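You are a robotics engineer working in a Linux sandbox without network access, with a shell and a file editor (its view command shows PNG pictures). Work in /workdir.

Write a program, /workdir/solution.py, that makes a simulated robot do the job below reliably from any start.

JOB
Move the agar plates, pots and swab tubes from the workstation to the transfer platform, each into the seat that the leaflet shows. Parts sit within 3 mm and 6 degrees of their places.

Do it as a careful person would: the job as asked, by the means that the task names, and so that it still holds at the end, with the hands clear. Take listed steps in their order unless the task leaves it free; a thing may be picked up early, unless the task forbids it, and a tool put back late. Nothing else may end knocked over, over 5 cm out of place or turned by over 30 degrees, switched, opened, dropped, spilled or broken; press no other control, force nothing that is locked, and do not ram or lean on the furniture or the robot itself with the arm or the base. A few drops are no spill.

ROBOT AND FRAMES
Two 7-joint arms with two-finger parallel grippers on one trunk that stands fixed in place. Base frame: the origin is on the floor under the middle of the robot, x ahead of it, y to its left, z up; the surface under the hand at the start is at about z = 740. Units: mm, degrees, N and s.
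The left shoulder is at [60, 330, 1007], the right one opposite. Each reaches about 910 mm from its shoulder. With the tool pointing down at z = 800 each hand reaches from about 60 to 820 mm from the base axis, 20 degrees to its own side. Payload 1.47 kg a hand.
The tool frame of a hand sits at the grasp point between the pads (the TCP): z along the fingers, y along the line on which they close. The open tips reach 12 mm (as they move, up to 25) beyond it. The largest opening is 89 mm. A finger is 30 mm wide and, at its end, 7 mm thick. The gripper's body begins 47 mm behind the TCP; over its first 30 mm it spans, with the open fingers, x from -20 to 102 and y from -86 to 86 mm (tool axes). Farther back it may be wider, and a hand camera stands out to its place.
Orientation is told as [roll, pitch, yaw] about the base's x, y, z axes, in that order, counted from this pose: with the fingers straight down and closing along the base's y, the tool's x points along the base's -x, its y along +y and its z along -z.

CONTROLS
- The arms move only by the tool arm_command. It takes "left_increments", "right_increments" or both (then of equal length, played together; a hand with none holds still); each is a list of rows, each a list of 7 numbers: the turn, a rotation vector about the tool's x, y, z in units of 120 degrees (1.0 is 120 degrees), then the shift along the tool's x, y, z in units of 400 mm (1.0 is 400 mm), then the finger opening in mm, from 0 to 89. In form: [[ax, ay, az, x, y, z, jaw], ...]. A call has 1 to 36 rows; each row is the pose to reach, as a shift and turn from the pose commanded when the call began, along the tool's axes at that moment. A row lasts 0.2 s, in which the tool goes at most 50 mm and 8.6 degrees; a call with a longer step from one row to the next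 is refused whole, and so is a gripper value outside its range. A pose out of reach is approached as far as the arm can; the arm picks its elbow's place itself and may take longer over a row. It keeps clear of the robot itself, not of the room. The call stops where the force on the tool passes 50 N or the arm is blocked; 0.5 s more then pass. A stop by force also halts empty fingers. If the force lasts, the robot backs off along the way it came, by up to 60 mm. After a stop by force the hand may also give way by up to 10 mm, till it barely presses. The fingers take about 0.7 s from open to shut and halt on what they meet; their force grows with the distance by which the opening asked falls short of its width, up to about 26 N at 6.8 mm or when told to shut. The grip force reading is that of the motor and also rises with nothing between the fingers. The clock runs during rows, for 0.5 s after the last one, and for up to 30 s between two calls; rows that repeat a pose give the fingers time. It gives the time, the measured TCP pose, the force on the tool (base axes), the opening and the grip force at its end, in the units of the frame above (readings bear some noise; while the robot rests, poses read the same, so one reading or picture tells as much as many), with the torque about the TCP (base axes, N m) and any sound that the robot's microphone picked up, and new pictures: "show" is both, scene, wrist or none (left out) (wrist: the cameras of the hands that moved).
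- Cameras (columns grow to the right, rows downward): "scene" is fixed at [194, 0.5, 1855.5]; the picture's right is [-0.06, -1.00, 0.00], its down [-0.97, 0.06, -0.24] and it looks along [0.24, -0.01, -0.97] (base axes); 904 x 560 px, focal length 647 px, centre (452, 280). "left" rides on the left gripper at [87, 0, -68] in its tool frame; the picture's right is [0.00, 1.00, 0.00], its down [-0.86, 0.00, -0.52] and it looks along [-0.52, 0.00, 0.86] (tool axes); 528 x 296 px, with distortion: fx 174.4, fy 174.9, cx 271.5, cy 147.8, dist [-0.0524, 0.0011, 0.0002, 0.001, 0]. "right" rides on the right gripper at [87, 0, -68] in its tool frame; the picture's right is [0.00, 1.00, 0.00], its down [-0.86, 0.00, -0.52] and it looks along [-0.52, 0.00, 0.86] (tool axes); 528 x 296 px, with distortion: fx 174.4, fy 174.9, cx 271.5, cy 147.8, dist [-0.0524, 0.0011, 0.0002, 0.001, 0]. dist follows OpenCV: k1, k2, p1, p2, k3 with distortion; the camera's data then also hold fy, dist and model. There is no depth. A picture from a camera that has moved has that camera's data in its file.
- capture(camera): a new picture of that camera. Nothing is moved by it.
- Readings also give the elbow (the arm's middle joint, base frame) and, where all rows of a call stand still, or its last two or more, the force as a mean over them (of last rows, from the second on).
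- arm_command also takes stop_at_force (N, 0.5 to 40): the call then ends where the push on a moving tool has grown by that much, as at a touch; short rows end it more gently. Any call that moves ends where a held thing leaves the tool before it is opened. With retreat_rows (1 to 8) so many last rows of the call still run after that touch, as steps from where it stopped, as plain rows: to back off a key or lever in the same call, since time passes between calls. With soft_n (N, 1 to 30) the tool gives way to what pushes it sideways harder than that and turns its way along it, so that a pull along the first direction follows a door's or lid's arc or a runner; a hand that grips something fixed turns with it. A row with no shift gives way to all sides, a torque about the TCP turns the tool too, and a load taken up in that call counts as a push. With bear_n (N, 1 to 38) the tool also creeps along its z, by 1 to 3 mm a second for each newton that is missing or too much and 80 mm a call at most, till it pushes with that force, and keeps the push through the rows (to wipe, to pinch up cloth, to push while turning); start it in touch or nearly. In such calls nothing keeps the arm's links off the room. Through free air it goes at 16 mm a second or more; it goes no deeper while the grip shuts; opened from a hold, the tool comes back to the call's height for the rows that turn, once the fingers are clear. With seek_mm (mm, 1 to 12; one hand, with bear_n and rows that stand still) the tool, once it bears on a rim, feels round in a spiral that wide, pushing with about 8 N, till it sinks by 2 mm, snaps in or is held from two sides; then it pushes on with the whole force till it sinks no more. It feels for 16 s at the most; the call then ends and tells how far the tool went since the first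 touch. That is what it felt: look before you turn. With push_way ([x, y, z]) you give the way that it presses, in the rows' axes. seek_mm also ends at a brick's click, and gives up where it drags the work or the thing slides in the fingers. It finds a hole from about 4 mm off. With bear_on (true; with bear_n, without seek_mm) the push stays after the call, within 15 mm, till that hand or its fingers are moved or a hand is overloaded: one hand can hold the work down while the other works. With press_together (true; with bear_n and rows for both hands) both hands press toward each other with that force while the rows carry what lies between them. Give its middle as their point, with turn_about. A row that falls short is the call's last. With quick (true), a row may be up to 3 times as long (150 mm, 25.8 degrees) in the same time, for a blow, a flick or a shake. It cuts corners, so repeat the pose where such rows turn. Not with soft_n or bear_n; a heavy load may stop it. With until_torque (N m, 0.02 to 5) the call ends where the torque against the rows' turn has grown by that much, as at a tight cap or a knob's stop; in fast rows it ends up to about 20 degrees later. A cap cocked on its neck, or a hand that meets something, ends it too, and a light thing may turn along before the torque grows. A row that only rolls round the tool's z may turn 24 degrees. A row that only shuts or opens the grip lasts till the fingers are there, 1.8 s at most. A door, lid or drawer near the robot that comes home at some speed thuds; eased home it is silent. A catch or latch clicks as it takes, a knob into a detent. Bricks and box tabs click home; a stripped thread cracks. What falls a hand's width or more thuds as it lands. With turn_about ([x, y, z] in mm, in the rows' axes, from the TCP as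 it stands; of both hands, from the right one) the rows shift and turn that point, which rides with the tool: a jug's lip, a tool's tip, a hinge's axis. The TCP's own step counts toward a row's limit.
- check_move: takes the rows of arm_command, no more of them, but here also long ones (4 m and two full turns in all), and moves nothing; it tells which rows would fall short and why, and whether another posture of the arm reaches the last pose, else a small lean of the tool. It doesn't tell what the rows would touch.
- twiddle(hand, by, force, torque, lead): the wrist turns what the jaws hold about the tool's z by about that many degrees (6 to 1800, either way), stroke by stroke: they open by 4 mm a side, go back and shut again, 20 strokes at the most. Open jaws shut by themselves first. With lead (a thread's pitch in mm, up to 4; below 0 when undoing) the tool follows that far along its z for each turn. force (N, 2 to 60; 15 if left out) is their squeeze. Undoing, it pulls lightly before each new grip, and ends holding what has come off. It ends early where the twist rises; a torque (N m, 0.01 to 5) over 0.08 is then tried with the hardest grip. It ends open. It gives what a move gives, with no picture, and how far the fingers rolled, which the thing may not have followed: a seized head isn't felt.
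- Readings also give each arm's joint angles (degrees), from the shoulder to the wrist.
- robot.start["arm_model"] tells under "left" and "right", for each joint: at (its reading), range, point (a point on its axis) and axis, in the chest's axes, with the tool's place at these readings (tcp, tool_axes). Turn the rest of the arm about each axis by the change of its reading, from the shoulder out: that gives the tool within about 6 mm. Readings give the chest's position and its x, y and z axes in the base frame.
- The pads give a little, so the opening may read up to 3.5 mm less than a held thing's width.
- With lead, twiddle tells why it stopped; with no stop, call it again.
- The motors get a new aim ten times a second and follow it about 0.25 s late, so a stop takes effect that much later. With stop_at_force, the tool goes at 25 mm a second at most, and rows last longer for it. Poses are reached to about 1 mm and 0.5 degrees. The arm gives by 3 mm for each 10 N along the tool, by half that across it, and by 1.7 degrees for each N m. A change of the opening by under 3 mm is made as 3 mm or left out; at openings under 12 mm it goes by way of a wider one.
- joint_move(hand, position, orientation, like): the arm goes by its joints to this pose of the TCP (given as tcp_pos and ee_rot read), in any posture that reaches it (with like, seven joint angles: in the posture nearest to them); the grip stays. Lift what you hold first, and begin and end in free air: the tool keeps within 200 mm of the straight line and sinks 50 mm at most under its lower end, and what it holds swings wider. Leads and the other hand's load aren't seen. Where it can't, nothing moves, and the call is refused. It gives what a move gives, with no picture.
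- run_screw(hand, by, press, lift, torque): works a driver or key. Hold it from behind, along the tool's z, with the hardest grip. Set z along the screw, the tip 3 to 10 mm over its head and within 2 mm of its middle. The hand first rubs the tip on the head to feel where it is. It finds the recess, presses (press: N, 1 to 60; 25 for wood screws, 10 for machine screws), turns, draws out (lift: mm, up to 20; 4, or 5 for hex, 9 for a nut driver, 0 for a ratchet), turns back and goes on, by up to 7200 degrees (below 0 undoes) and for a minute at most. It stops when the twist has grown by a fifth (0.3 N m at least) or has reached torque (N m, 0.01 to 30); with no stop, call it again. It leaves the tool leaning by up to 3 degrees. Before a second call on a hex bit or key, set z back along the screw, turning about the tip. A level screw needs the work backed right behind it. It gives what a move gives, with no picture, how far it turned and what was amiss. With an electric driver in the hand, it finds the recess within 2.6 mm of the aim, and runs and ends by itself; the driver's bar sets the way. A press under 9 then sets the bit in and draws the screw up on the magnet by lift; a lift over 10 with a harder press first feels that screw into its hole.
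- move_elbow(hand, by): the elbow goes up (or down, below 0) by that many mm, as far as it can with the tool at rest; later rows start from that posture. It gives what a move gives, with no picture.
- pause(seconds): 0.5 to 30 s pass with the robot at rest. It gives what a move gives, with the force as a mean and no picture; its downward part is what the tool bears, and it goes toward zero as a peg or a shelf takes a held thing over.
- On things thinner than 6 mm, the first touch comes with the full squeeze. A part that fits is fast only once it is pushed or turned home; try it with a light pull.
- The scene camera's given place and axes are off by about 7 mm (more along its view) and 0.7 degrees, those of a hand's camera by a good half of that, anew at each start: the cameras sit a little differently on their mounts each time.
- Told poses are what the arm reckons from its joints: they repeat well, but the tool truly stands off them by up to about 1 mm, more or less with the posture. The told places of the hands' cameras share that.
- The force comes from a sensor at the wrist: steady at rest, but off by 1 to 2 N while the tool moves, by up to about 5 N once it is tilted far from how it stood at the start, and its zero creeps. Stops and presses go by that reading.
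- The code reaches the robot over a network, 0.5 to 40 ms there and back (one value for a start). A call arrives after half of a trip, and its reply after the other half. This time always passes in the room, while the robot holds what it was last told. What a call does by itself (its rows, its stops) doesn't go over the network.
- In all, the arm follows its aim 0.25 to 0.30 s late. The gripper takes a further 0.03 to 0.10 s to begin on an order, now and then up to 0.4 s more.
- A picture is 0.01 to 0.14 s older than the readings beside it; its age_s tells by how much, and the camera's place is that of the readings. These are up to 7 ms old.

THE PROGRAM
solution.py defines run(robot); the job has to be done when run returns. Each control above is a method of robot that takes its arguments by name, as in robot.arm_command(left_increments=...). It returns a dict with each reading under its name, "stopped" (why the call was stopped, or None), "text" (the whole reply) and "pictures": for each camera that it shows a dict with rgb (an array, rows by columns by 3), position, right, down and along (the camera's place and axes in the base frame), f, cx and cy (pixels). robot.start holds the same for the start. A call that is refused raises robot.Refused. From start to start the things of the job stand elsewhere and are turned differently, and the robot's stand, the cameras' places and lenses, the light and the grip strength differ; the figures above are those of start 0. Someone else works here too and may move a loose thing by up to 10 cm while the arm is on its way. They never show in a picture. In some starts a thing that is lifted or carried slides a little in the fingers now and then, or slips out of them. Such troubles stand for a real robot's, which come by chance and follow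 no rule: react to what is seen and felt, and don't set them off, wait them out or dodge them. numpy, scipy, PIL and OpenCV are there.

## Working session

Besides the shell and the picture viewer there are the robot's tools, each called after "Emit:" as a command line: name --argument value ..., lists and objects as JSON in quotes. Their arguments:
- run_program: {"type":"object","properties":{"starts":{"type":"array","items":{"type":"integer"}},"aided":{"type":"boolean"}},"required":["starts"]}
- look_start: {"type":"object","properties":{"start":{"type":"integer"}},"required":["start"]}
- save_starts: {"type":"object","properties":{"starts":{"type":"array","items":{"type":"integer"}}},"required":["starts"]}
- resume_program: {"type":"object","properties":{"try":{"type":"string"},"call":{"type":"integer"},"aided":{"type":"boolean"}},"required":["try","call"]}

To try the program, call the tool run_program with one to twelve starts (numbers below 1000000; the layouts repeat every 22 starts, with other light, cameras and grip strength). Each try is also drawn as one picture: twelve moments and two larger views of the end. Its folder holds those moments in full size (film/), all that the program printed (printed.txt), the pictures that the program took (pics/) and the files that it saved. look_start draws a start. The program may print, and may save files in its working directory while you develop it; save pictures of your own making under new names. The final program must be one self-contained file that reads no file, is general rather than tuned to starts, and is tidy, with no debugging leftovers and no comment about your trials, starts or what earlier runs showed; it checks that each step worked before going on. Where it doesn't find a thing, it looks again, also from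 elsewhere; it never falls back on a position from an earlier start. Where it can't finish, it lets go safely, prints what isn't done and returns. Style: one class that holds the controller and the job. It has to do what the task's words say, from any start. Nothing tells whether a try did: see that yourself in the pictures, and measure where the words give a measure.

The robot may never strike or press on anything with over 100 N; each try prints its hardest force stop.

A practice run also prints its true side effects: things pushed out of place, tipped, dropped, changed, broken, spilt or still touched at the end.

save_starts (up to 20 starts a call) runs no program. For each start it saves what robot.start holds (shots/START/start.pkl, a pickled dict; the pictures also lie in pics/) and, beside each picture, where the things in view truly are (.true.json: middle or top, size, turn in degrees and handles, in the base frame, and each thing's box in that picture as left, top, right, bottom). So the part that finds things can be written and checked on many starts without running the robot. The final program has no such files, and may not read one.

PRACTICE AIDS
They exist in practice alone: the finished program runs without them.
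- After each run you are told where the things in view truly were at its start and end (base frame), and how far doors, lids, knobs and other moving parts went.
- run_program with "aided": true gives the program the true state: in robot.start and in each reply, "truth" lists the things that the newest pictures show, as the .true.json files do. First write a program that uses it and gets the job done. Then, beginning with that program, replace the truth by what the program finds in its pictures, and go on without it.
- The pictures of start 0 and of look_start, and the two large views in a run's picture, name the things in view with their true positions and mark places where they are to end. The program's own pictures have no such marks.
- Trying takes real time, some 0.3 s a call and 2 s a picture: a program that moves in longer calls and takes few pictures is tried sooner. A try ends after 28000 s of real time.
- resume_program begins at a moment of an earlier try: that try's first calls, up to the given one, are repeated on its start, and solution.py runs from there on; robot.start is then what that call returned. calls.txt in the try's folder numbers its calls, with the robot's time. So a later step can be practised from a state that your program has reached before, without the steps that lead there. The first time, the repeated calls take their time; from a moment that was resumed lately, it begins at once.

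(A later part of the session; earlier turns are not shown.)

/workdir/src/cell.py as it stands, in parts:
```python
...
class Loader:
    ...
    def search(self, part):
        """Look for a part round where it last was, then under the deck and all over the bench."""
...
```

```bash
cd /workdir; cat > dev/st2.py <<'EOF'
import glob,re,collections,sys
n=0; tot=collections.Counter(); carry=collections.Counter(); starts=0
for d in sorted(sum((glob.glob('/workdir/runs/'+g) for g in sys.argv[1].split(',')),[])):
    try: L=[l for l in open(d+'/dev.txt') if 'straighten' not in l]
    except: continue
    if not any('PLAN' in l for l in L): continue
    n+=1; out=[]
    for i,l in enumerate(L):
        if re.search(r"PLAN \w+ swab tube \[[^]]* 79\d\.\]",l) or 'CASE' in l: break
        m=re.search(r'SLIP (\w+) ([a-z ]+) from \[(.*?)\] at \[(.*?)\] t ([\d.]+)',l)
        if m:
            s=next((x for x in L[i:] if 'SEARCHED' in x),'')
            t=re.search(r'tilt \d+/(\d+)',s); at=[int(float(v)) for v in m[4].split()]
            w=re.findall(r'\[([-\d., ]+)\]\s*$',s); 
            dist=''
            if w:
                w=[float(v) for v in w[0].split(',')]; dist='%d'%(((w[0]-at[0])**2+(w[1]-at[1])**2)**.5)
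            out.append(f"{m[2][:4]}@{m[5]}s z{at[2]} "+('MISSING' if 'MISSING' in s else f't{t[1] if t else "?"} d{dist}')); tot[m[2]]+=1
    starts+=bool(out)
    if out: print(d.split('/')[-1].replace('_start',':'),' | '.join(out))
print(n,starts,dict(tot))
EOF
python dev/st2.py '01[5-9]_*,02*' | cut -c1-200
```

```text
019:52 agar@6.0s z850 t0 d70 | swab@8.3s z938 t89 d80
019:55 pot@4.0s z886 t86 d125 | pot@4.4s z852 t86 d118
020:45 agar@8.6s z799 t0 d1 | pot@3.7s z901 t86 d233 | pot@3.3s z970 t0 d19
020:46 swab@8.8s z937 t89 d55 | swab@8.0s z936 t87 d200
020:50 agar@1.6s z803 t0 d3
020:60 agar@6.4s z861 t180 d100
020:61 agar@6.7s z824 t0 d81 | agar@4.3s z849 t180 d121
020:62 agar@9.2s z802 t180 d102 | agar@11.7s z824 t0 d23 | pot@1.7s z852 t86 d25
021:66 agar@6.8s z789 t0 d46
021:69 swab@7.3s z927 t89 d65 | swab@6.8s z906 t89 d214
021:70 agar@4.5s z847 t0 d1 | agar@3.4s z867 t0 d70 | agar@3.3s z841 t0 d4 | pot@3.0s z852 t0 d124
022:66 agar@8.2s z943 t180 d1 | swab@4.3s z903 t89 d30
022:69 agar@8.3s z793 MISSING | pot@6.6s z845 t86 d12
022:73 agar@3.9s z881 t0 d80
024:75 pot@3.0s z898 t86 d46
025:83 agar@3.2s z848 t? d
025:86 agar@3.5s z839 t? d | pot@4.0s z889 t? d | swab@5.8s z938 t? d | swab@14.3s z803 t? d
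025:87 pot@6.9s z1046 t? d | pot@7.2s z844 t? d
026:90 agar@7.0s z791 MISSING
027:101 agar@1.5s z806 t0 d5 | pot@6.2s z911 t92 d59 | pot@14.0s z814 t86 d5
027:94 agar@7.5s z864 t0 d113
028:103 pot@6.1s z904 t86 d130 | pot@10.0s z844 t0 d10 | swab@7.2s z921 t89 d33 | swab@6.6s z915 t89 d202
028:95 pot@9.0s z872 t86 d27 | pot@4.0s z845 t86 d26 | pot@3.6s z913 t86 d91 | pot@8.0s z844 t86 d46
028:99 agar@6.4s z789 t0 d2 | pot@3.3s z852 t86 d23 | swab@7.7s z917 t89 d43
029:104 agar@2.5s z822 MISSING | swab@6.9s z919 t89 d48
029:105 agar@4.2s z854 t0 d65 | agar@4.7s z892 t180 d142 | swab@7.9s z919 MISSING
029:106 swab@10.6s z924 t89 d148
029:95 pot@12.5s z894 t86 d191 | swab@8.6s z926 t89 d28
029:98 agar@3.8s z856 t0 d79 | pot@4.3s z903 MISSING
85 29 {'agar plate': 25, 'swab tube': 15, 'pot': 22}
```

View /workdir/start0/pics/000_scene.png

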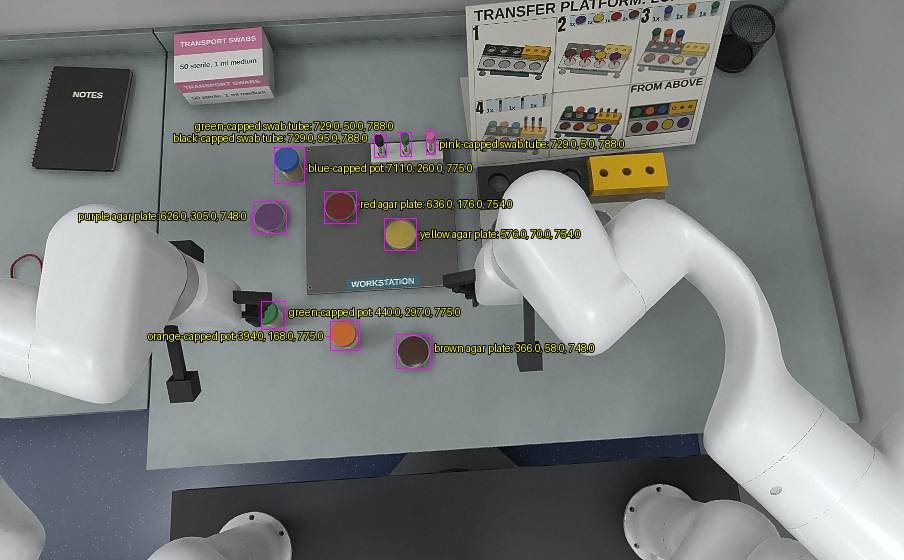

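```bash
cd /workdir; ls; ls dev; wc -l src/cell.py; cat solution.py | head -30; grep -n "def \|^class " src/cell.py
```

```text
dev
pics
runs
shots
solution.py
src
start0
v
__pycache__
base.py
can.py
cell_v1.py
cell_v2.py
cell_v3.py
cell_v4.py
cell_v5.py
cfg.json
col.pkl
col.py
col2.py
colstat.py
cov2.py
cover.py
dbg.py
devrun.py
dls.py
e1.py
e2.py
e3.py
e4.py
e5.py
e6.py
e7.py
e8.py
e9.py
ed.py
ev1.py
ev2.py
exp1.py
exp2.py
exp3.py
exp4.py
exp5.py
fitpart.py
fitplat.py
fk.py
kin.py
leaf.pkl
leaf.py
mont.py
off.py
pale.pkl
rep.sh
sh.py
st1.py
st2.py
t1.py
t10.py
t11.py
t12.py
t13.py
t14.py
t15.py
t16.py
t17.py
t18.py
t19.py
t2.py
t20.py
t21.py
t22.py
t23.py
t24.py
t25.py
t26.py
t27.py
t28.py
t29.py
t3.py
t30.py
t31.py
t32.py
t33.py
t34.py
t35.py
t4.py
t5.py
t6.py
t7.py
t8.py
t9.py
truth.py
vis.py
wrap.sh
1837 src/cell.py
import sys
sys.path.insert(0,'/workdir/src'); sys.path.insert(0,'/workdir/dev')
from exp5 import run
111:class Setback(Exception):
115:class Refusal(Setback):
119:class Impasse(Setback):
123:class Loader:
126:    def __init__(self, robot):
144:    def unit(vector):
148:    def turn(axes, angles):
152:    def angle(a, b, about=None):
158:    def attitude(self, lean, heading):
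163:    def frame_along(axis):
171:    def placed(self, place, points):
175:    def within(self, place, points):
178:    def cylinder(self, foot, axis, radius, heights):
183:    def on_sheet(right, up):
189:    def on_plan(self, points):
196:    def solve(misfit, start, prior, spread, scale, noise, rounds):
212:    def arm_geometry(self, hand):
223:    def posture(self, hand, places, axes):
257:    def fingertip(width):
261:    def hand_pieces(self, width):
283:    def hand_balls(self, width, load=None):
297:    def block(self, place, spans):
302:    def solid(self, part):
309:    def scenery(self, but=()):
329:    def obstacles(self, but=(), other_hand=None):
341:    def distance(solid, points):
348:    def clearance(self, hand, places, axes, balls, solids, enough=30.0):
373:    def pose(self, hand):
378:    def other(hand):
381:    def parking(self, hand):
384:    def bearing(self, hand, place):
388:    def polar(self, hand, place, axes):
395:    def polar_now(self, hand):
402:    def sweep(self, hand, corners, share=1.0):
418:    def route(self, hand, start, goal, balls, solids, load):
420:        def gap(*corners):
424:        def drop(corner):
429:        def above(which, height, margin):
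461:    def crossings(self, hand, start, goal, load):
478:    def rows(self, hand, origin, places, axes):
483:    def play(self, hand, places, axes, settle=0, **options):
496:    def command(self, control, **arguments):
509:    def slide(self, hand, place, axes=None, step=40.0, **options):
520:    def lower(self, hand, place, axes, force=4.0):
532:    def set_jaw(self, hand, width):
536:    def straighten(self, hand):
547:    def glide(self, hand, corners):
562:    def reach(self, hand, place, axes, width=None):
580:    def park(self, hand):
586:    def travel(self, hand, place, axes, width=None):
593:    def camera(self, view, mount=None):
600:    def project(self, view, points, mount=None):
615:    def rays(self, view, pixels):
619:    def at_height(self, view, pixels, height):
624:    def sample(image, pixels):
629:    def shown(self, view, pixels):
633:    def as_view(self, picture, hand=None):
641:    def table_white(self, picture):
649:    def look(self, hand):
658:    def prepare(self, view):
672:    def chroma(rgb):
678:    def saturation(self, rgb):
681:    def lightness(self, rgb):
685:    def tint(self, view, colour):
699:    def blobs(self, view, colour, faint=False):
744:    def extent(self, view, points, mount=None):
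748:    def compare(blob, expected):
755:    def hidden(self, view, points, solids):
766:    def look_at(self, hand, target, distance, lean, heading):
787:    def looks(self, hand, lookouts):
793:    def polygon(corners, spacing):
804:    def platform_outline(self):
811:    def plan_outline(self):
821:    def edges(self, view, pixels, normals, reach, colour=None):
844:    def across(self, view, points, tangents, mount=None):
850:    def align(self, views, outline, start, prior, spread, reaches):
861:            def misfit(trial):
872:    def spot_platform(self, view):
896:    def calibrate(self, hand, views, settled):
913:            def misfit(trial):
932:    def spot_leaflet(self, views):
967:    def fit_leaflet(self, views, place):
972:    def read_plan(self, views):
1006:    def spot_swab_box(self, views):
1027:    def middle(mark):
1032:    def marks(part):
1036:    def patches(self, view, part, colour):
1042:    def scale(view, points):
1047:    def support(self, points):
1061:    def pale(self, view, part, foot):
1069:    def trace(self, view, colour, mark, foot, axis, reach, solids):
1082:    def fit(self, part, views, foot, axis, spread, reach):
1094:        def moved(x, points, undo=False):
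1099:        def gaps(x, trace):
1120:    def spots(self, part, views, colour, mark):
1159:    def directions(self, part, views, centre, middle):
1179:    def nearest_views(self, part, views, centre):
1186:    def find(self, part, views):
1194:    def find_by(self, part, views, colour, mark):
1217:    def adopt(self, part, found):
1244:    def lose(self, part, place):
1247:    def confirm(self, view, part, foot, axis):
1252:    def in_seat(self, view, part):
1257:    def sits(self, view, part):
1264:    def shifted(self, view, part):
1277:    def follow(self, view, part):
1296:    def follow_others(self, view, target):
1311:    def spot_rack(self, views):
1330:    def bench_lookouts(self, hand, second=False):
1339:    def deck_lookouts(self):
1349:    def find_platform(self):
1359:    def study_platform(self, hand):
1372:    def read_leaflet(self, views):
1393:    def collect(self, parts, views):
1401:    def survey(self):
1418:    def search(self, part):
1448:    def hold(self, hand, part, lean, grip, rim):
1464:    def hold_by_ends(self, hand, part, side, offset):
1472:    def stance(self, load, foot, axis, spin):
1477:    def best_stance(self, load, foot, axis, solids, plays, shunned=(), after=None):
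1488:    def best_spin(self, load, foot, axis, solids, play, shunned, after):
1516:    def seat(self, part):
1519:    def bare(self, spot):
1530:    def staging_spots(self, part):
1538:    def beds(self, part, spots):
1553:    def moves(self, part, stage):
1579:    def way_out(self, load, pick, solids):
1592:    def best_pick(self, load, solids):
1603:    def plan(self, part, stage=False):
1624:    def sight(self, hand, part):
1634:    def grasp_pose(self, load, axes):
1641:    def pick(self, load, stance):
1669:    def insert(self, place, axes, depth):
1677:        def short():
1680:        def entered():
1697:    def put(self, foot, axis):
1724:    def release(self, play):
1731:    def put_back(self):
1752:    def attempt(step, *arguments):
1761:    def plan_around(self, part):
1768:    def advance(self, part):
1795:    def load_part(self, part):
1804:    def inspect(self):
1816:    def run(self):
1836:def run(robot):
```

```bash
cd /workdir; sed -n 1,592p src/cell.py
```

```text
"""Load the transfer platform with agar plates, pots and swab tubes as its leaflet shows.

Both hand cameras are calibrated on the platform, the seats are read from the leaflet's plan, and
the parts are found by their colours. Each part is then taken with a grasp that is checked against
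a model of the room, lowered into its seat by feel and checked by sight. A part that one arm cannot
seat in one go is first set down where the other can take it. Units: mm, degrees and N.
"""
from functools import cache
from itertools import permutations, product
from types import SimpleNamespace as Record

import cv2
import numpy as np
from scipy.spatial.transform import Rotation

HANDS = ("right", "left")
UP = np.array([0.0, 0.0, 1.0])
TOOL_DOWN = np.diag([-1.0, 1.0, -1.0])
WIDE_OPEN = 89.0

# The platform. Its frame lies on the table under the middle of the plate row, x toward its back.
FLOOR = 52.0
DECK = ((-45, 120), (-165, 165), (46, FLOOR))
NAME_PLATE = ((-45, -43), (-100, 100), (22, 46))
LEG_ROOM = ((-45, 120), (-165, 165), (0, 46))
PLATE_ROW = ((-44, 40.2), (-163.7, 163.7), (FLOOR, 56))
POT_BLOCK = ((56, 118.4), (-32.2, 162), (FLOOR, 66))
TUBE_BLOCK = ((56, 118.4), (-162.8, -34), (FLOOR, 79.8))
SIDE_WALL = ((-600, 600), (-900, -440), (0, 900))

# The parts, measured from their feet, in the order of the leaflet's steps. The mark is the coloured
# cylinder (radius, from, to) and the filling is another with its colour. Grips are (height, width)
# with the usual one first, the sprawl is how far from under its mark a leaning part may touch, the
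# slope is that of a lying one, and the seats run from left to right.
KINDS = (
    Record(name="agar plate", radius=28.5, height=16.0, mark=(26.0, 11.0, 11.6), filling=None,
           sprawl=27.0, slope=0.0, grips=((12, 57),), lean=25, bore=28.3, depth=4.0,
           colours=("brown", "red", "yellow", "purple"),
           seats=((0, 117), (0, 39), (0, -39), (0, -117))),
    Record(name="pot", radius=21.0, height=71.0, mark=(20.9, 56.8, 70.6),
           filling=("tan", (16.5, 2.0, 34.0)), sprawl=36.0, slope=4.0,
           grips=((64, 42), (36, 37), (12, 37)), lean=45, bore=18.4, depth=14.0,
           colours=("green", "orange", "blue"), seats=((87, 126), (87, 63), (87, 0))),
    Record(name="swab tube", radius=7.5, height=85.0, mark=(7.3, 66.0, 85.0),
           filling=("straw", (4.7, 3.0, 26.0)), sprawl=7.0, slope=1.0,
           grips=((76, 15), (42, 13), (14, 13)), lean=62, bore=7.0, depth=27.8,
           colours=("pink", "black", "green"), seats=((87, -55), (87, -95), (87, -135))),
)
PLATE, POT, TUBE = KINDS

# Colours as shares of the table's brightness, with the range of their saturation.
COLOURS = {
    "brown": ((0.54, 0.43, 0.38), 0.10, 0.36), "red": ((0.72, 0.35, 0.34), 0.22, 1),
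    "yellow": ((1.17, 1.05, 0.53), 0.25, 0.66), "purple": ((0.73, 0.50, 0.79), 0.15, 1),
    "green": ((0.38, 0.84, 0.50), 0.15, 1), "orange": ((1.30, 0.68, 0.34), 0.36, 1),
    "blue": ((0.38, 0.62, 1.11), 0.25, 1), "pink": ((1.28, 0.76, 0.98), 0.12, 1),
    "black": ((0.30, 0.30, 0.30), 0, 0.3), "amber": ((1.30, 1.01, 0.17), 0.6, 1),
    "tan": ((0.90, 0.72, 0.46), 0.1, 0.6), "straw": ((0.94, 0.94, 0.87), 0, 0.25),
}
# How far a hue may stray: little, unless nothing else on the bench is near it.
LEEWAY = dict.fromkeys(COLOURS, 12) | dict(green=35, blue=22, purple=22, pink=20, straw=50)
# A plate's frosted underside is less saturated than this.
PALE = {"brown": 0.125, "red": 0.34, "yellow": 0.4, "purple": 0.22}
TABLE_TINT = np.array([0.96, 1.02, 1.02])

# The leaflet leans back from its lower edge and bears the platform's plan to scale.
SHEET_SIZE, SHEET_LEAN = (420.0, 305.0), 29.3
PLAN_SCALE, PLAN_ORIGIN = 0.373, (133.2, 55.0)
INKS = {
    "brown": (0.43, 0.32, 0.25), "red": (0.67, 0.23, 0.22), "yellow": (0.88, 0.72, 0.21),
    "purple": (0.35, 0.25, 0.45), "green": (0.29, 0.48, 0.25), "orange": (0.97, 0.47, 0.23),
    "blue": (0.28, 0.41, 0.69), "pink": (0.86, 0.54, 0.56), "black": (0.28, 0.23, 0.17),
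}

# The workstation, in the frame of its tube rack.
MAT = ((-251, 34), (-80, 190), (0, 6))
RACK = ((-18, 18), (-66, 66), (0, 32))
RACK_PITCH = 45.0
SWAB_BOX_HEIGHT = 80.0

# Where parts are looked for, and where one may be set down on its way.
BENCH = ((180, 1050), (-750, 650))
STAGING = tuple(product(range(350, 531, 30), range(-240, 151, 30)))

# The angles between the tool and the axis of a part that stands, of one that lies and is to stand,
# and of one that is only to be laid elsewhere.
LEANS = (0, 15, 25, 35, 45, 55, 62)
LYING_LEANS = (60, 68, 52)
SHIFTING_LEANS = (90, -90, 115, -65, 65, -115, 135, -45, 45)

# Where (x) a part that can roll is carried past the platform's front, and how high its foot is.
LANES, LANE_HEIGHT = (-150, -100), 98.0

# A plate that lies upside down is turned by this angle and let go with its foot this high.
FLIP, FLIP_HEIGHT = 112.0, 47.0

# How far the upper arm may roll before the elbow is brought back on top, and the room (mm) that is
# left for the elbow to stray sideways.
MOST_SWIVEL, ELBOW_PLAY = 12.0, 80.0
MOVES_PER_PART, IMPASSES_PER_PART = 14, 2
ROUNDS = 3

ANGLES = np.linspace(0, 2 * np.pi, 32, endpoint=False)
RING = np.column_stack([np.cos(ANGLES), np.sin(ANGLES), 0 * ANGLES])
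SPHERE = np.vstack([Rotation.from_euler("yz", [tilt, turn], degrees=True).apply(UP)
                    for tilt in range(5, 180, 5)
                    for turn in np.arange(0, 360, 5 / np.sin(np.radians(tilt)))])
ZOOM = 2


class Setback(Exception):
    """A step did not work out; the job goes on from what is seen next."""


class Refusal(Setback):
    """The robot refused a move."""


class Impasse(Setback):
    """A part was not found, or no way to take it."""


class Loader:
    """The controller and the job."""

    def __init__(self, robot):
        self.robot = robot
        self.state = robot.start
        self.jaw = dict.fromkeys(HANDS, WIDE_OPEN)
        self.mount = {hand: np.zeros(6) for hand in HANDS}
        self.arms = {hand: self.arm_geometry(hand) for hand in HANDS}
        self.white = {hand: self.table_white(robot.start["pictures"][hand]) for hand in HANDS}
        self.table = 740.0
        self.platform = self.leaflet = self.rack = self.swab_box = None
        self.parts = []
        self.load = None
        self.parked = set()
        self.seater = "right"
        self.overview = []

    # ---------------------------------------------------------------- geometry

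    @staticmethod
    def unit(vector):
        return vector / (np.linalg.norm(vector, axis=-1, keepdims=True) + 1e-12)

    @staticmethod
    def turn(axes, angles):
        return Rotation.from_euler(axes, angles, degrees=True).as_matrix()

    @staticmethod
    def angle(a, b, about=None):
        """The angle between directions; it has a sign if the axis that it turns about is given."""
        cross = np.cross(a, b)
        sine = np.linalg.norm(cross, axis=-1) if about is None else (cross * about).sum(-1)
        return np.degrees(np.arctan2(sine, (a * b).sum(-1)))

    def attitude(self, lean, heading):
        """Tool axes with a level closing line; a positive lean lifts the camera's side."""
        return self.turn("yz", [lean, heading]) @ TOOL_DOWN

    @staticmethod
    def frame_along(axis):
        """The least rotation that takes the vertical onto the axis."""
        x, y, z = axis
        k = 1 / (1 + z)
        return np.array([[1 - k * x * x, -k * x * y, x],
                         [-k * x * y, 1 - k * y * y, y],
                         [-x, -y, z]])

    def placed(self, place, points):
        """Base coordinates of points given in the frame (x, y, z, yaw) of a fixture."""
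        return np.asarray(points, float) @ self.turn("z", place[3]).T + place[:3]

    def within(self, place, points):
        return (np.asarray(points, float) - place[:3]) @ self.turn("z", place[3])

    def cylinder(self, foot, axis, radius, heights):
        ring = RING @ self.frame_along(axis if axis[2] >= 0 else -axis).T * radius
        return np.vstack([foot + axis * height + ring for height in heights])

    @staticmethod
    def on_sheet(right, up):
        """Points of the leaflet's face in the leaflet's frame."""
        right, up = np.broadcast_arrays(right, up)
        lean = np.radians(SHEET_LEAN)
        return np.stack([up * np.sin(lean), -right, up * np.cos(lean)], -1)

    def on_plan(self, points):
        """Where the leaflet draws points of the platform."""
        points = np.asarray(points, float)
        return self.on_sheet(PLAN_ORIGIN[0] - PLAN_SCALE * points[..., 1],
                             PLAN_ORIGIN[1] + PLAN_SCALE * points[..., 0])

    @staticmethod
    def solve(misfit, start, prior, spread, scale, noise, rounds):
        """Robust least squares with a Gaussian prior; a spread of zero holds a value fixed."""
        x, spread = np.array(start, float), np.asarray(spread, float)
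        free = np.flatnonzero(spread)
        for _ in range(rounds):
            errors = misfit(x)
            slope = np.column_stack([(misfit(x + 0.01 * np.eye(len(x))[i]) - errors) / 0.01
                                     for i in free])
            weighted = slope.T / (1 + (errors / scale) ** 2) / noise ** 2
            stiffness = spread[free] ** -2.0
            x[free] -= np.linalg.solve(weighted @ slope + np.diag(stiffness),
                                       weighted @ errors + stiffness * (x - prior)[free])
        return x

    # ---------------------------------------------------------------- the robot and the room

    def arm_geometry(self, hand):
        model = self.robot.start["arm_model"][hand]
        points, axes = np.array(model["point"]), np.array(model["axis"])
        shoulder, elbow, wrist = points[[1, 3, 5]]
        to_tool, along = model["tcp"] - wrist, np.array(model["tool_axes"])[2]
        crook, bend = self.angle(np.array([elbow - shoulder, wrist - elbow]), axes[[2, 4]])
        return Record(shoulder=shoulder + self.robot.start["chest position"],
                      upper=np.linalg.norm(elbow - shoulder), fore=np.linalg.norm(wrist - elbow),
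                      crook=min(crook, 180 - crook), bend=np.radians(min(bend, 180 - bend)),
                      tool=abs(to_tool @ along), offset=np.linalg.norm(np.cross(to_tool, along)))

    def posture(self, hand, places, axes):
        """The elbow-up postures for many tool poses, and whether the arm can take them."""
        arm, along = self.arms[hand], axes[:, :, 2]
        hub = places - arm.tool * along - arm.shoulder
        hinge = np.cross(UP, self.unit(hub * [1, 1, 0]))
        for _ in range(10):
            hinge = self.unit(hinge - along * (hinge * along).sum(1, keepdims=True))
            crank = np.cross(along, hinge)
            wrist = hub - arm.offset * crank
            span = np.linalg.norm(wrist, axis=1)
            out = self.unit(wrist * [1, 1, 0])
            side = np.cross(UP, out)
            cosine = (arm.fore ** 2 + span ** 2 - arm.upper ** 2) / (2 * arm.fore * span)
            slope = (np.arcsin(wrist[:, 2] / span) - np.arccos(np.clip(cosine, -1, 1)))[:, None]
            forearm = out * np.cos(slope - arm.bend) + UP * np.sin(slope - arm.bend)
            cross = np.cross(forearm, along)
            cross *= np.where((cross * side).sum(1, keepdims=True) < 0, -1, 1)
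            hinge = hinge + self.unit(cross + 0.03 * side)
        hinge = self.unit(hinge)
        slack = arm.upper + arm.fore - span
        elbow = wrist - arm.fore * (out * np.cos(slope) + UP * np.sin(slope))
        pitch = self.angle(UP, elbow, side) - arm.crook
        twist, roll = self.angle(side, hinge, forearm), self.angle(crank, axes[:, :, 0], along)
        flex, sense = self.angle(forearm, along, hinge), 1 if hand == "right" else -1
        joints = np.column_stack([sense * np.degrees(np.arctan2(out[:, 1], out[:, 0])), pitch,
                                  0 * pitch, self.angle(UP, forearm, side) % 360 - pitch,
                                  sense * twist, flex, sense * roll])
        bent = (np.cross(forearm, along) * side).sum(1) > 0.1
        ok = (slack > 2.5) & (abs(roll) < 163) & (abs(twist) < 75) & bent
        return Record(wrist=wrist + arm.shoulder, elbow=elbow + arm.shoulder, forearm=forearm,
                      side=side, hinge=hinge, span=span, slack=slack, twist=abs(twist), flex=flex,
                      joints=joints, ok=ok)

    @staticmethod
    def fingertip(width):
        """How far the fingertips reach beyond the TCP at this opening."""
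        return np.sqrt(55.0 ** 2 - (width / 2 - 9) ** 2) - 29.4

    def hand_pieces(self, width):
        """Points on the convex pieces of the hand, in tool axes; the finger blades come first."""
        tip, gap = self.fingertip(width), width / 2
        finger = [((-15, 15, gap, gap + 7, tip), (-15, 15, gap, gap + 11, tip - 36)),
                  ((-15, 15, gap, gap + 15, tip - 36), (-13, 13, gap + 3, gap + 41, tip - 60)),
                  ((-13, 13, gap + 3, gap + 41, tip - 66), (-12, 12, 20, 58, -97))]
        body = [((-20, 20, -50, 50, -47), (-38, 38, -44, 44, -150)),
                ((76, 104, -15, 15, -58), (76, 112, -15, 15, -100)),
                ((76, 90, -6, 6, -82), (32, 46, -6, 6, -122)),
                ((-64, -36, -25, 25, -78), (-64, -36, -25, 25, -120))]
        pieces = []
        for (near, far), signs in [(f, (1, -1)) for f in finger] + [(b, (1,)) for b in body]:
            near, far = np.array(near, float), np.array(far, float)
            sizes = (far[1] - far[0], far[3] - far[2], near[4] - far[4])
            a, b, c = np.meshgrid(*[np.linspace(0, 1, int(size / 14) + 2) for size in sizes])
            skin = (a % 1 == 0) | (b % 1 == 0) | (c == 0)
            a, b, ends = a[skin], b[skin], near + (far - near) * c[skin, None]
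            points = np.column_stack([ends[:, 0] + (ends[:, 1] - ends[:, 0]) * a,
                                      ends[:, 2] + (ends[:, 3] - ends[:, 2]) * b, ends[:, 4]])
            pieces += [points * [1, sign, 1] for sign in signs]
        return pieces

    def hand_balls(self, width, load=None):
        """The hand, with what it holds, as centres in tool axes and radii."""
        pieces = self.hand_pieces(width)
        radii = [np.full(len(piece), 0.0 if i < 2 else 3.0) for i, piece in enumerate(pieces)]
        pieces.append(np.outer([-165, -195, -225, -255], UP))
        radii.append(np.full(4, 48.0))
        if load:
            kind = load.part.kind
            heights = np.linspace(0, kind.height, int(kind.height / 20) + 2)
            pieces.append(np.vstack([self.cylinder(load.foot, load.axis, radius, heights)[::3]
                                     for radius in (kind.radius, kind.radius / 2)]))
            radii.append(np.zeros(len(pieces[-1])))
        return np.vstack(pieces), np.concatenate(radii)

    def block(self, place, spans):
        spans = np.array(spans, float)
        return Record(centre=self.placed(place, spans.mean(1)), axes=self.turn("z", place[3]),
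< truncated lines 300-305 >
... kind.radius * np.hypot(*part.axis[:2])
        return Record(centre=centre, axes=self.frame_along(part.axis), round=True,
                      half=np.array([kind.radius, kind.height / 2]), top=centre[2] + rise)

    def scenery(self, but=()):
        """All known solids on the table except the named parts."""
        solids = []
        if self.platform is not None:
            solids += [self.block(self.platform, spans)
                       for spans in (DECK, NAME_PLATE, PLATE_ROW, POT_BLOCK, TUBE_BLOCK)]
        if self.rack is not None:
            solids += [self.block(self.rack, spans) for spans in (MAT, RACK)]
        if self.swab_box:
            solids.append(self.swab_box)
        if self.leaflet is not None:
            width, length = SHEET_SIZE
            middle, top = self.placed(self.leaflet, self.on_sheet(0, np.array([0.5, 1]) * length))
            axes = self.turn("yz", [SHEET_LEAN, self.leaflet[3]])
            solids.append(Record(centre=middle, axes=axes, round=False, top=top[2],
                                 half=np.array([4, width / 2 + 2, length / 2 + 2])))
            solids.append(self.block(self.leaflet, ((105, 195), (-width / 2, width / 2), (0, 170))))
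        return solids + [self.solid(part) for part in self.parts if part.foot is not None
                         and part.name not in but and not (self.load and part is self.load.part)]

    def obstacles(self, but=(), other_hand=None):
        """All that an arm keeps clear of, the table first; the other arm counts if it is given."""
        solids = [self.block(np.array([0, 0, self.table, 0]), ((0, 2000), (-2000, 2000), (-99, 0)))]
        solids += self.scenery(but)
        if self.platform is not None:
            solids += [self.block(self.platform, spans) for spans in (LEG_ROOM, SIDE_WALL)]
        if other_hand is not None:
            solids.append(Record(centre=other_hand + 150 * UP, axes=np.eye(3), round=True,
                                 half=np.array([115, 180]), top=other_hand[2] + 330))
        return solids

    @staticmethod
    def distance(solid, points):
        local = (points - solid.centre) @ solid.axes
        if solid.round:
            local = np.column_stack([np.hypot(local[:, 0], local[:, 1]), local[:, 2]])
        excess = np.abs(local) - solid.half
        return np.linalg.norm(np.maximum(excess, 0), axis=1) + np.minimum(excess.max(1), 0)

    def clearance(self, hand, places, axes, balls, solids, enough=30.0):
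        """The least gap between the arm and the solids over these poses; -99 if out of reach.

        A tightly folded arm swings its elbow about, so that counts as a small gap too.
        """
        arm = self.posture(hand, places, axes)
        if not arm.ok.all():
            return -99.0
        links = [arm.elbow + ELBOW_PLAY * arm.side, arm.elbow - ELBOW_PLAY * arm.side,
                 arm.wrist + 45 * arm.hinge, arm.wrist - 45 * arm.hinge,
                 (arm.wrist + places - 170 * axes[:, :, 2]) / 2]
        links += [arm.wrist - back * arm.forearm for back in (70, 130, 190, 250)]
        points = np.vstack([(balls[0] @ axes.transpose(0, 2, 1) + places[:, None]).reshape(-1, 3),
                            *links])
        radii = np.concatenate([np.tile(balls[1], len(places)),
                                np.repeat([90, 90, 50, 50, 48, 60, 60, 60, 60], len(places))])
        lowest, gap = points[:, 2] - radii, min(enough, (arm.span.min() - 190) / 3.2)
        for solid in solids:
            near = lowest < solid.top + gap
            if near.any():
                gap = min(gap, (self.distance(solid, points[near]) - radii[near]).min())
        return gap

    # ---------------------------------------------------------------- motion

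    def pose(self, hand):
        return (np.array(self.state[hand + "_tcp_pos"]),
                self.turn("xyz", self.state[hand + "_ee_rot"]) @ TOOL_DOWN)

    @staticmethod
    def other(hand):
        return HANDS[hand == "right"]

    def parking(self, hand):
        return self.arms[hand].shoulder + [230, 60 if hand == "left" else -60, -20]

    def bearing(self, hand, place):
        offset = place - self.arms[hand].shoulder
        return np.degrees(np.arctan2(offset[1], offset[0]))

    def polar(self, hand, place, axes):
        """Bearing, radius and height about the shoulder; roll, lean and heading off the bearing."""
        roll, lean, heading = Rotation.from_matrix(axes @ TOOL_DOWN).as_euler("xyz", degrees=True)
        bearing = self.bearing(hand, place)
        radius = np.linalg.norm((place - self.arms[hand].shoulder)[:2])
        return np.array([bearing, radius, place[2], roll, lean, (heading - bearing) % 360])

    def polar_now(self, hand):
        """As polar, with the heading on the side of the last joint's stop where that joint is."""
        now = self.polar(hand, *self.pose(hand))
        by_joint = 180 + self.state[hand + "_joint angles"][6] * (1 if hand == "left" else -1)
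        now[5] += 360 * round((by_joint - now[5]) / 360)
        return now

    def sweep(self, hand, corners, share=1.0):
        """Poses a share of a row apart on a path that runs straight in polar terms."""
        rows = []
        for a, b in zip(corners, corners[1:]):
            change = b - a
            length = np.linalg.norm([np.radians(change[0]) * max(a[1], b[1]), *change[1:3]])
            spin = np.hypot(abs(change[0] + change[5]) + abs(change[3]), change[4])
            count = int(np.ceil(max(length / 42, spin / 7.8, 1e-3) / share))
            rows += [a + change * (i + 1) / count for i in range(count)]
        bearing, radius, height, roll, lean, heading = np.array(rows).T
        x, y, _ = self.arms[hand].shoulder
        places = np.column_stack([x + radius * np.cos(np.radians(bearing)),
                                  y + radius * np.sin(np.radians(bearing)), height])
        angles = np.column_stack([roll, lean, bearing + heading])
        return places, self.turn("xyz", angles) @ TOOL_DOWN

    def route(self, hand, start, goal, balls, solids, load):
        """The lowest clear way up, across and down between two polar poses, or None."""
        def gap(*corners):
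            poses = self.sweep(hand, [corners[0], *corners], 0.5)
            return self.clearance(hand, *poses, balls, solids)

        def drop(corner):
            axes = self.sweep(hand, [corner, corner])[1][0]
            return -((balls[0] @ axes.T)[:, 2] - balls[1]).min()

        @cache
        def above(which, height, margin):
            end = (start, goal)[which]
            least = min(gap(end), margin) - 2
            for inward, aside, extra in product((0, 40, 100, 200), (0, 3, -3), (0, 20)):
                corner = end + [aside, -inward, max(height - end[2], 0) + extra, 0, 0, 0]
                corner[5] = np.clip(corner[5], 22, 338)
                if gap(corner) > margin and gap(end, corner) > least:
                    return corner
            return None

        if gap(goal) < 0:
            return None
        unknown = not self.parts or any(part.foot is None for part in self.parts)
        lowest = self.table + max(drop(start), drop(goal)) + (
            160 if unknown else 35 if load else 90)
        rises = (0, 20, 40, 60, 85, 120, 200)
        for crossing in self.crossings(hand, start, goal, load):
            for margin, plumb, rise in product((24, 12), (False, True), rises):
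                a, b = (above(end, lowest + rise, margin) for end in (0, 1))
                if a is None or b is None:
                    continue
                inner = np.array([a, b])
                if crossing is not None:
                    inner = a + (b - a) * np.array([[0.35], [0.85]])
                    inner[:, :2] = crossing[:, :2]
                    inner[:, 2] = np.minimum(inner[:, 2], crossing[:, 2])
                inner[:, 3:5] *= not plumb
                corners = [a, b] if np.array_equal(inner, [a, b]) else [a, *inner, b]
                if gap(*corners) > margin:
                    return [start, *corners, goal]
        return None

    def crossings(self, hand, start, goal, load):
        """Ways across, best first; None is the direct one.

        Each has two points, as bearing, radius and greatest height. Between places at the back, a
        part that can roll keeps low in a lane over open table, where it can be got at if it falls.
        """
        places, axes = (poses[[0, -1]] for poses in self.sweep(hand, [start, start, goal]))
        if load and load.part.kind is not PLATE:
            depths, sides, _ = self.within(self.platform, places).T
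            height = LANE_HEIGHT - (axes[1] @ load.foot)[2]
            for lane in LANES if depths.min() > PLATE_ROW[0][1] else ():
                points = [self.placed(self.platform, (lane, y, height))
                          for y in sides.clip(-150, 300)]
                yield np.array([self.polar(hand, point, TOOL_DOWN)[:3] for point in points])
        yield None
        yield np.array([(end[0], min(end[1], 480), np.inf) for end in (start, goal)])

    def rows(self, hand, origin, places, axes):
        turns = Rotation.from_matrix(origin[1].T @ axes).as_rotvec(degrees=True) / 120
        shifts = (places - origin[0]) @ origin[1] / 400
        return np.column_stack([turns, shifts, np.full(len(places), self.jaw[hand])]).tolist()

    def play(self, hand, places, axes, settle=0, **options):
        """Run through the poses. Tells whether the call was stopped."""
        index = np.r_[:len(places), [len(places) - 1] * settle].astype(int)
        origin = self.pose(hand)
        self.parked.discard(hand)
        for piece in np.array_split(index, -(-len(index) // 36)):
            rows = self.rows(hand, origin, places[piece], axes[piece])
            self.command(self.robot.arm_command, **{hand + "_increments": rows}, **options)
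            if self.state["stopped"]:
                return True
            origin = places[piece[-1]], axes[piece[-1]]
        return False

    def command(self, control, **arguments):
        """Call a control. A refusal is a setback, and so is a lost load."""
        try:
            self.state = control(**arguments)
        except self.robot.Refused as refusal:
            raise Refusal(f"a move was refused ({refusal})") from refusal
        load = self.load
        if load and (self.state[load.hand + "_width"] < load.width - 6
                     or "left the tool" in (self.state["stopped"] or "")):
            self.load, load.part.dropped = None, True
            self.lose(load.part, self.pose(load.hand)[0])
            raise Setback(f"the {load.part.name} slipped out of the fingers")

    def slide(self, hand, place, axes=None, step=40.0, **options):
        """Go straight to a pose. Tells whether the call was stopped."""
        start, start_axes = self.pose(hand)
        turn = Rotation.from_matrix(start_axes.T @ (start_axes if axes is None else axes))
        count = int(np.ceil(max(np.linalg.norm(place - start) / step,
                                np.degrees(turn.magnitude()) / 7.8, 1e-3)))
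        shares = np.arange(1, count + 1)[:, None] / count
        return self.play(hand, start + (place - start) * shares,
                         start_axes @ Rotation.from_rotvec(turn.as_rotvec() * shares).as_matrix(),
                         **options)

    def lower(self, hand, place, axes, force=4.0):
        """Come over the place, then sink to it until something is felt. Tells whether it was."""
        start = self.pose(hand)[0]
        offset = np.linalg.norm((place - start)[:2])
        if offset > 2.5:
            self.slide(hand, np.r_[place[:2], start[2]], axes)
            start = self.pose(hand)[0]
        count = max(2, int(np.ceil(abs(start[2] - place[2]) / 4)))
        places = np.tile(place, (count, 1))
        places[:, 2] = np.linspace(start[2], place[2], count + 1)[1:]
        return self.play(hand, places, np.tile(axes, (count, 1, 1)), stop_at_force=force)

    def set_jaw(self, hand, width):
        self.jaw[hand] = float(np.clip(width, 0, WIDE_OPEN))
        self.slide(hand, self.pose(hand)[0], settle=2)

    def straighten(self, hand):
        """Bring an elbow that has swivelled back on top, while the tool stays in its pose."""
        place, axes = self.pose(hand)
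        arm = self.posture(hand, place[None], axes[None])
        if abs(self.state[hand + "_joint angles"][2]) > MOST_SWIVEL:
            try:
                self.command(self.robot.joint_move, hand=hand, position=place.tolist(),
                             orientation=self.state[hand + "_ee_rot"], like=arm.joints[0].tolist())
            except Refusal:
                return

    def glide(self, hand, corners):
        """Follow a path through free air, in stages between which the elbow is seen to.

        The arm swivels its elbow in place of turning its shoulder or twisting its forearm, so the
        stages are short where those joints have far to go.
        """
        places, axes = self.sweep(hand, [corners[0], *corners])
        joints = self.posture(hand, places, axes).joints
        strain = np.abs(np.diff(joints[:, [0, 4, 6]], axis=0)) @ [0.3, 1, 0.25] + 0.2
        stages = np.r_[-1, (np.cumsum(strain) - strain / 2) // MOST_SWIVEL]
        for stage in np.unique(stages[1:]):
            if self.play(hand, places[stages == stage], axes[stages == stage]):
                raise Setback(f"the {hand} hand was held up")
            self.straighten(hand)

    def reach(self, hand, place, axes, width=None):
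        """Go up, across and down to a pose."""
        self.straighten(hand)
        widest = max(self.state[hand + "_width"], width or 0)
        corners = self.route(hand, self.polar_now(hand), self.polar(hand, place, axes),
                             self.hand_balls(widest, self.load),
                             self.obstacles(other_hand=self.pose(self.other(hand))[0]), self.load)
        if corners is None:
            raise Setback(f"the {hand} hand finds no clear way")
        if corners[1][2] > corners[0][2] + 1 and (width or self.load):
            self.glide(hand, corners[:2])
            corners[:2] = [self.polar_now(hand)]
        if width:
            self.jaw[hand] = min(width, WIDE_OPEN)
        self.glide(hand, corners)
        if np.linalg.norm(self.pose(hand)[0] - place) > 8:
            raise Setback(f"the {hand} hand did not get where it should")

    def park(self, hand):
        if hand not in self.parked:
            place, heading = self.parking(hand), 90 if self.polar_now(hand)[5] < 180 else 270
            self.reach(hand, place, self.attitude(0, self.bearing(hand, place) + heading))
            self.parked.add(hand)

    def travel(self, hand, place, axes, width=None):
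        """Go to a pose in free air, with the other arm out of the way."""
        self.park(self.other(hand))
        self.reach(hand, place, axes, width)

    # ---------------------------------------------------------------- pictures
```

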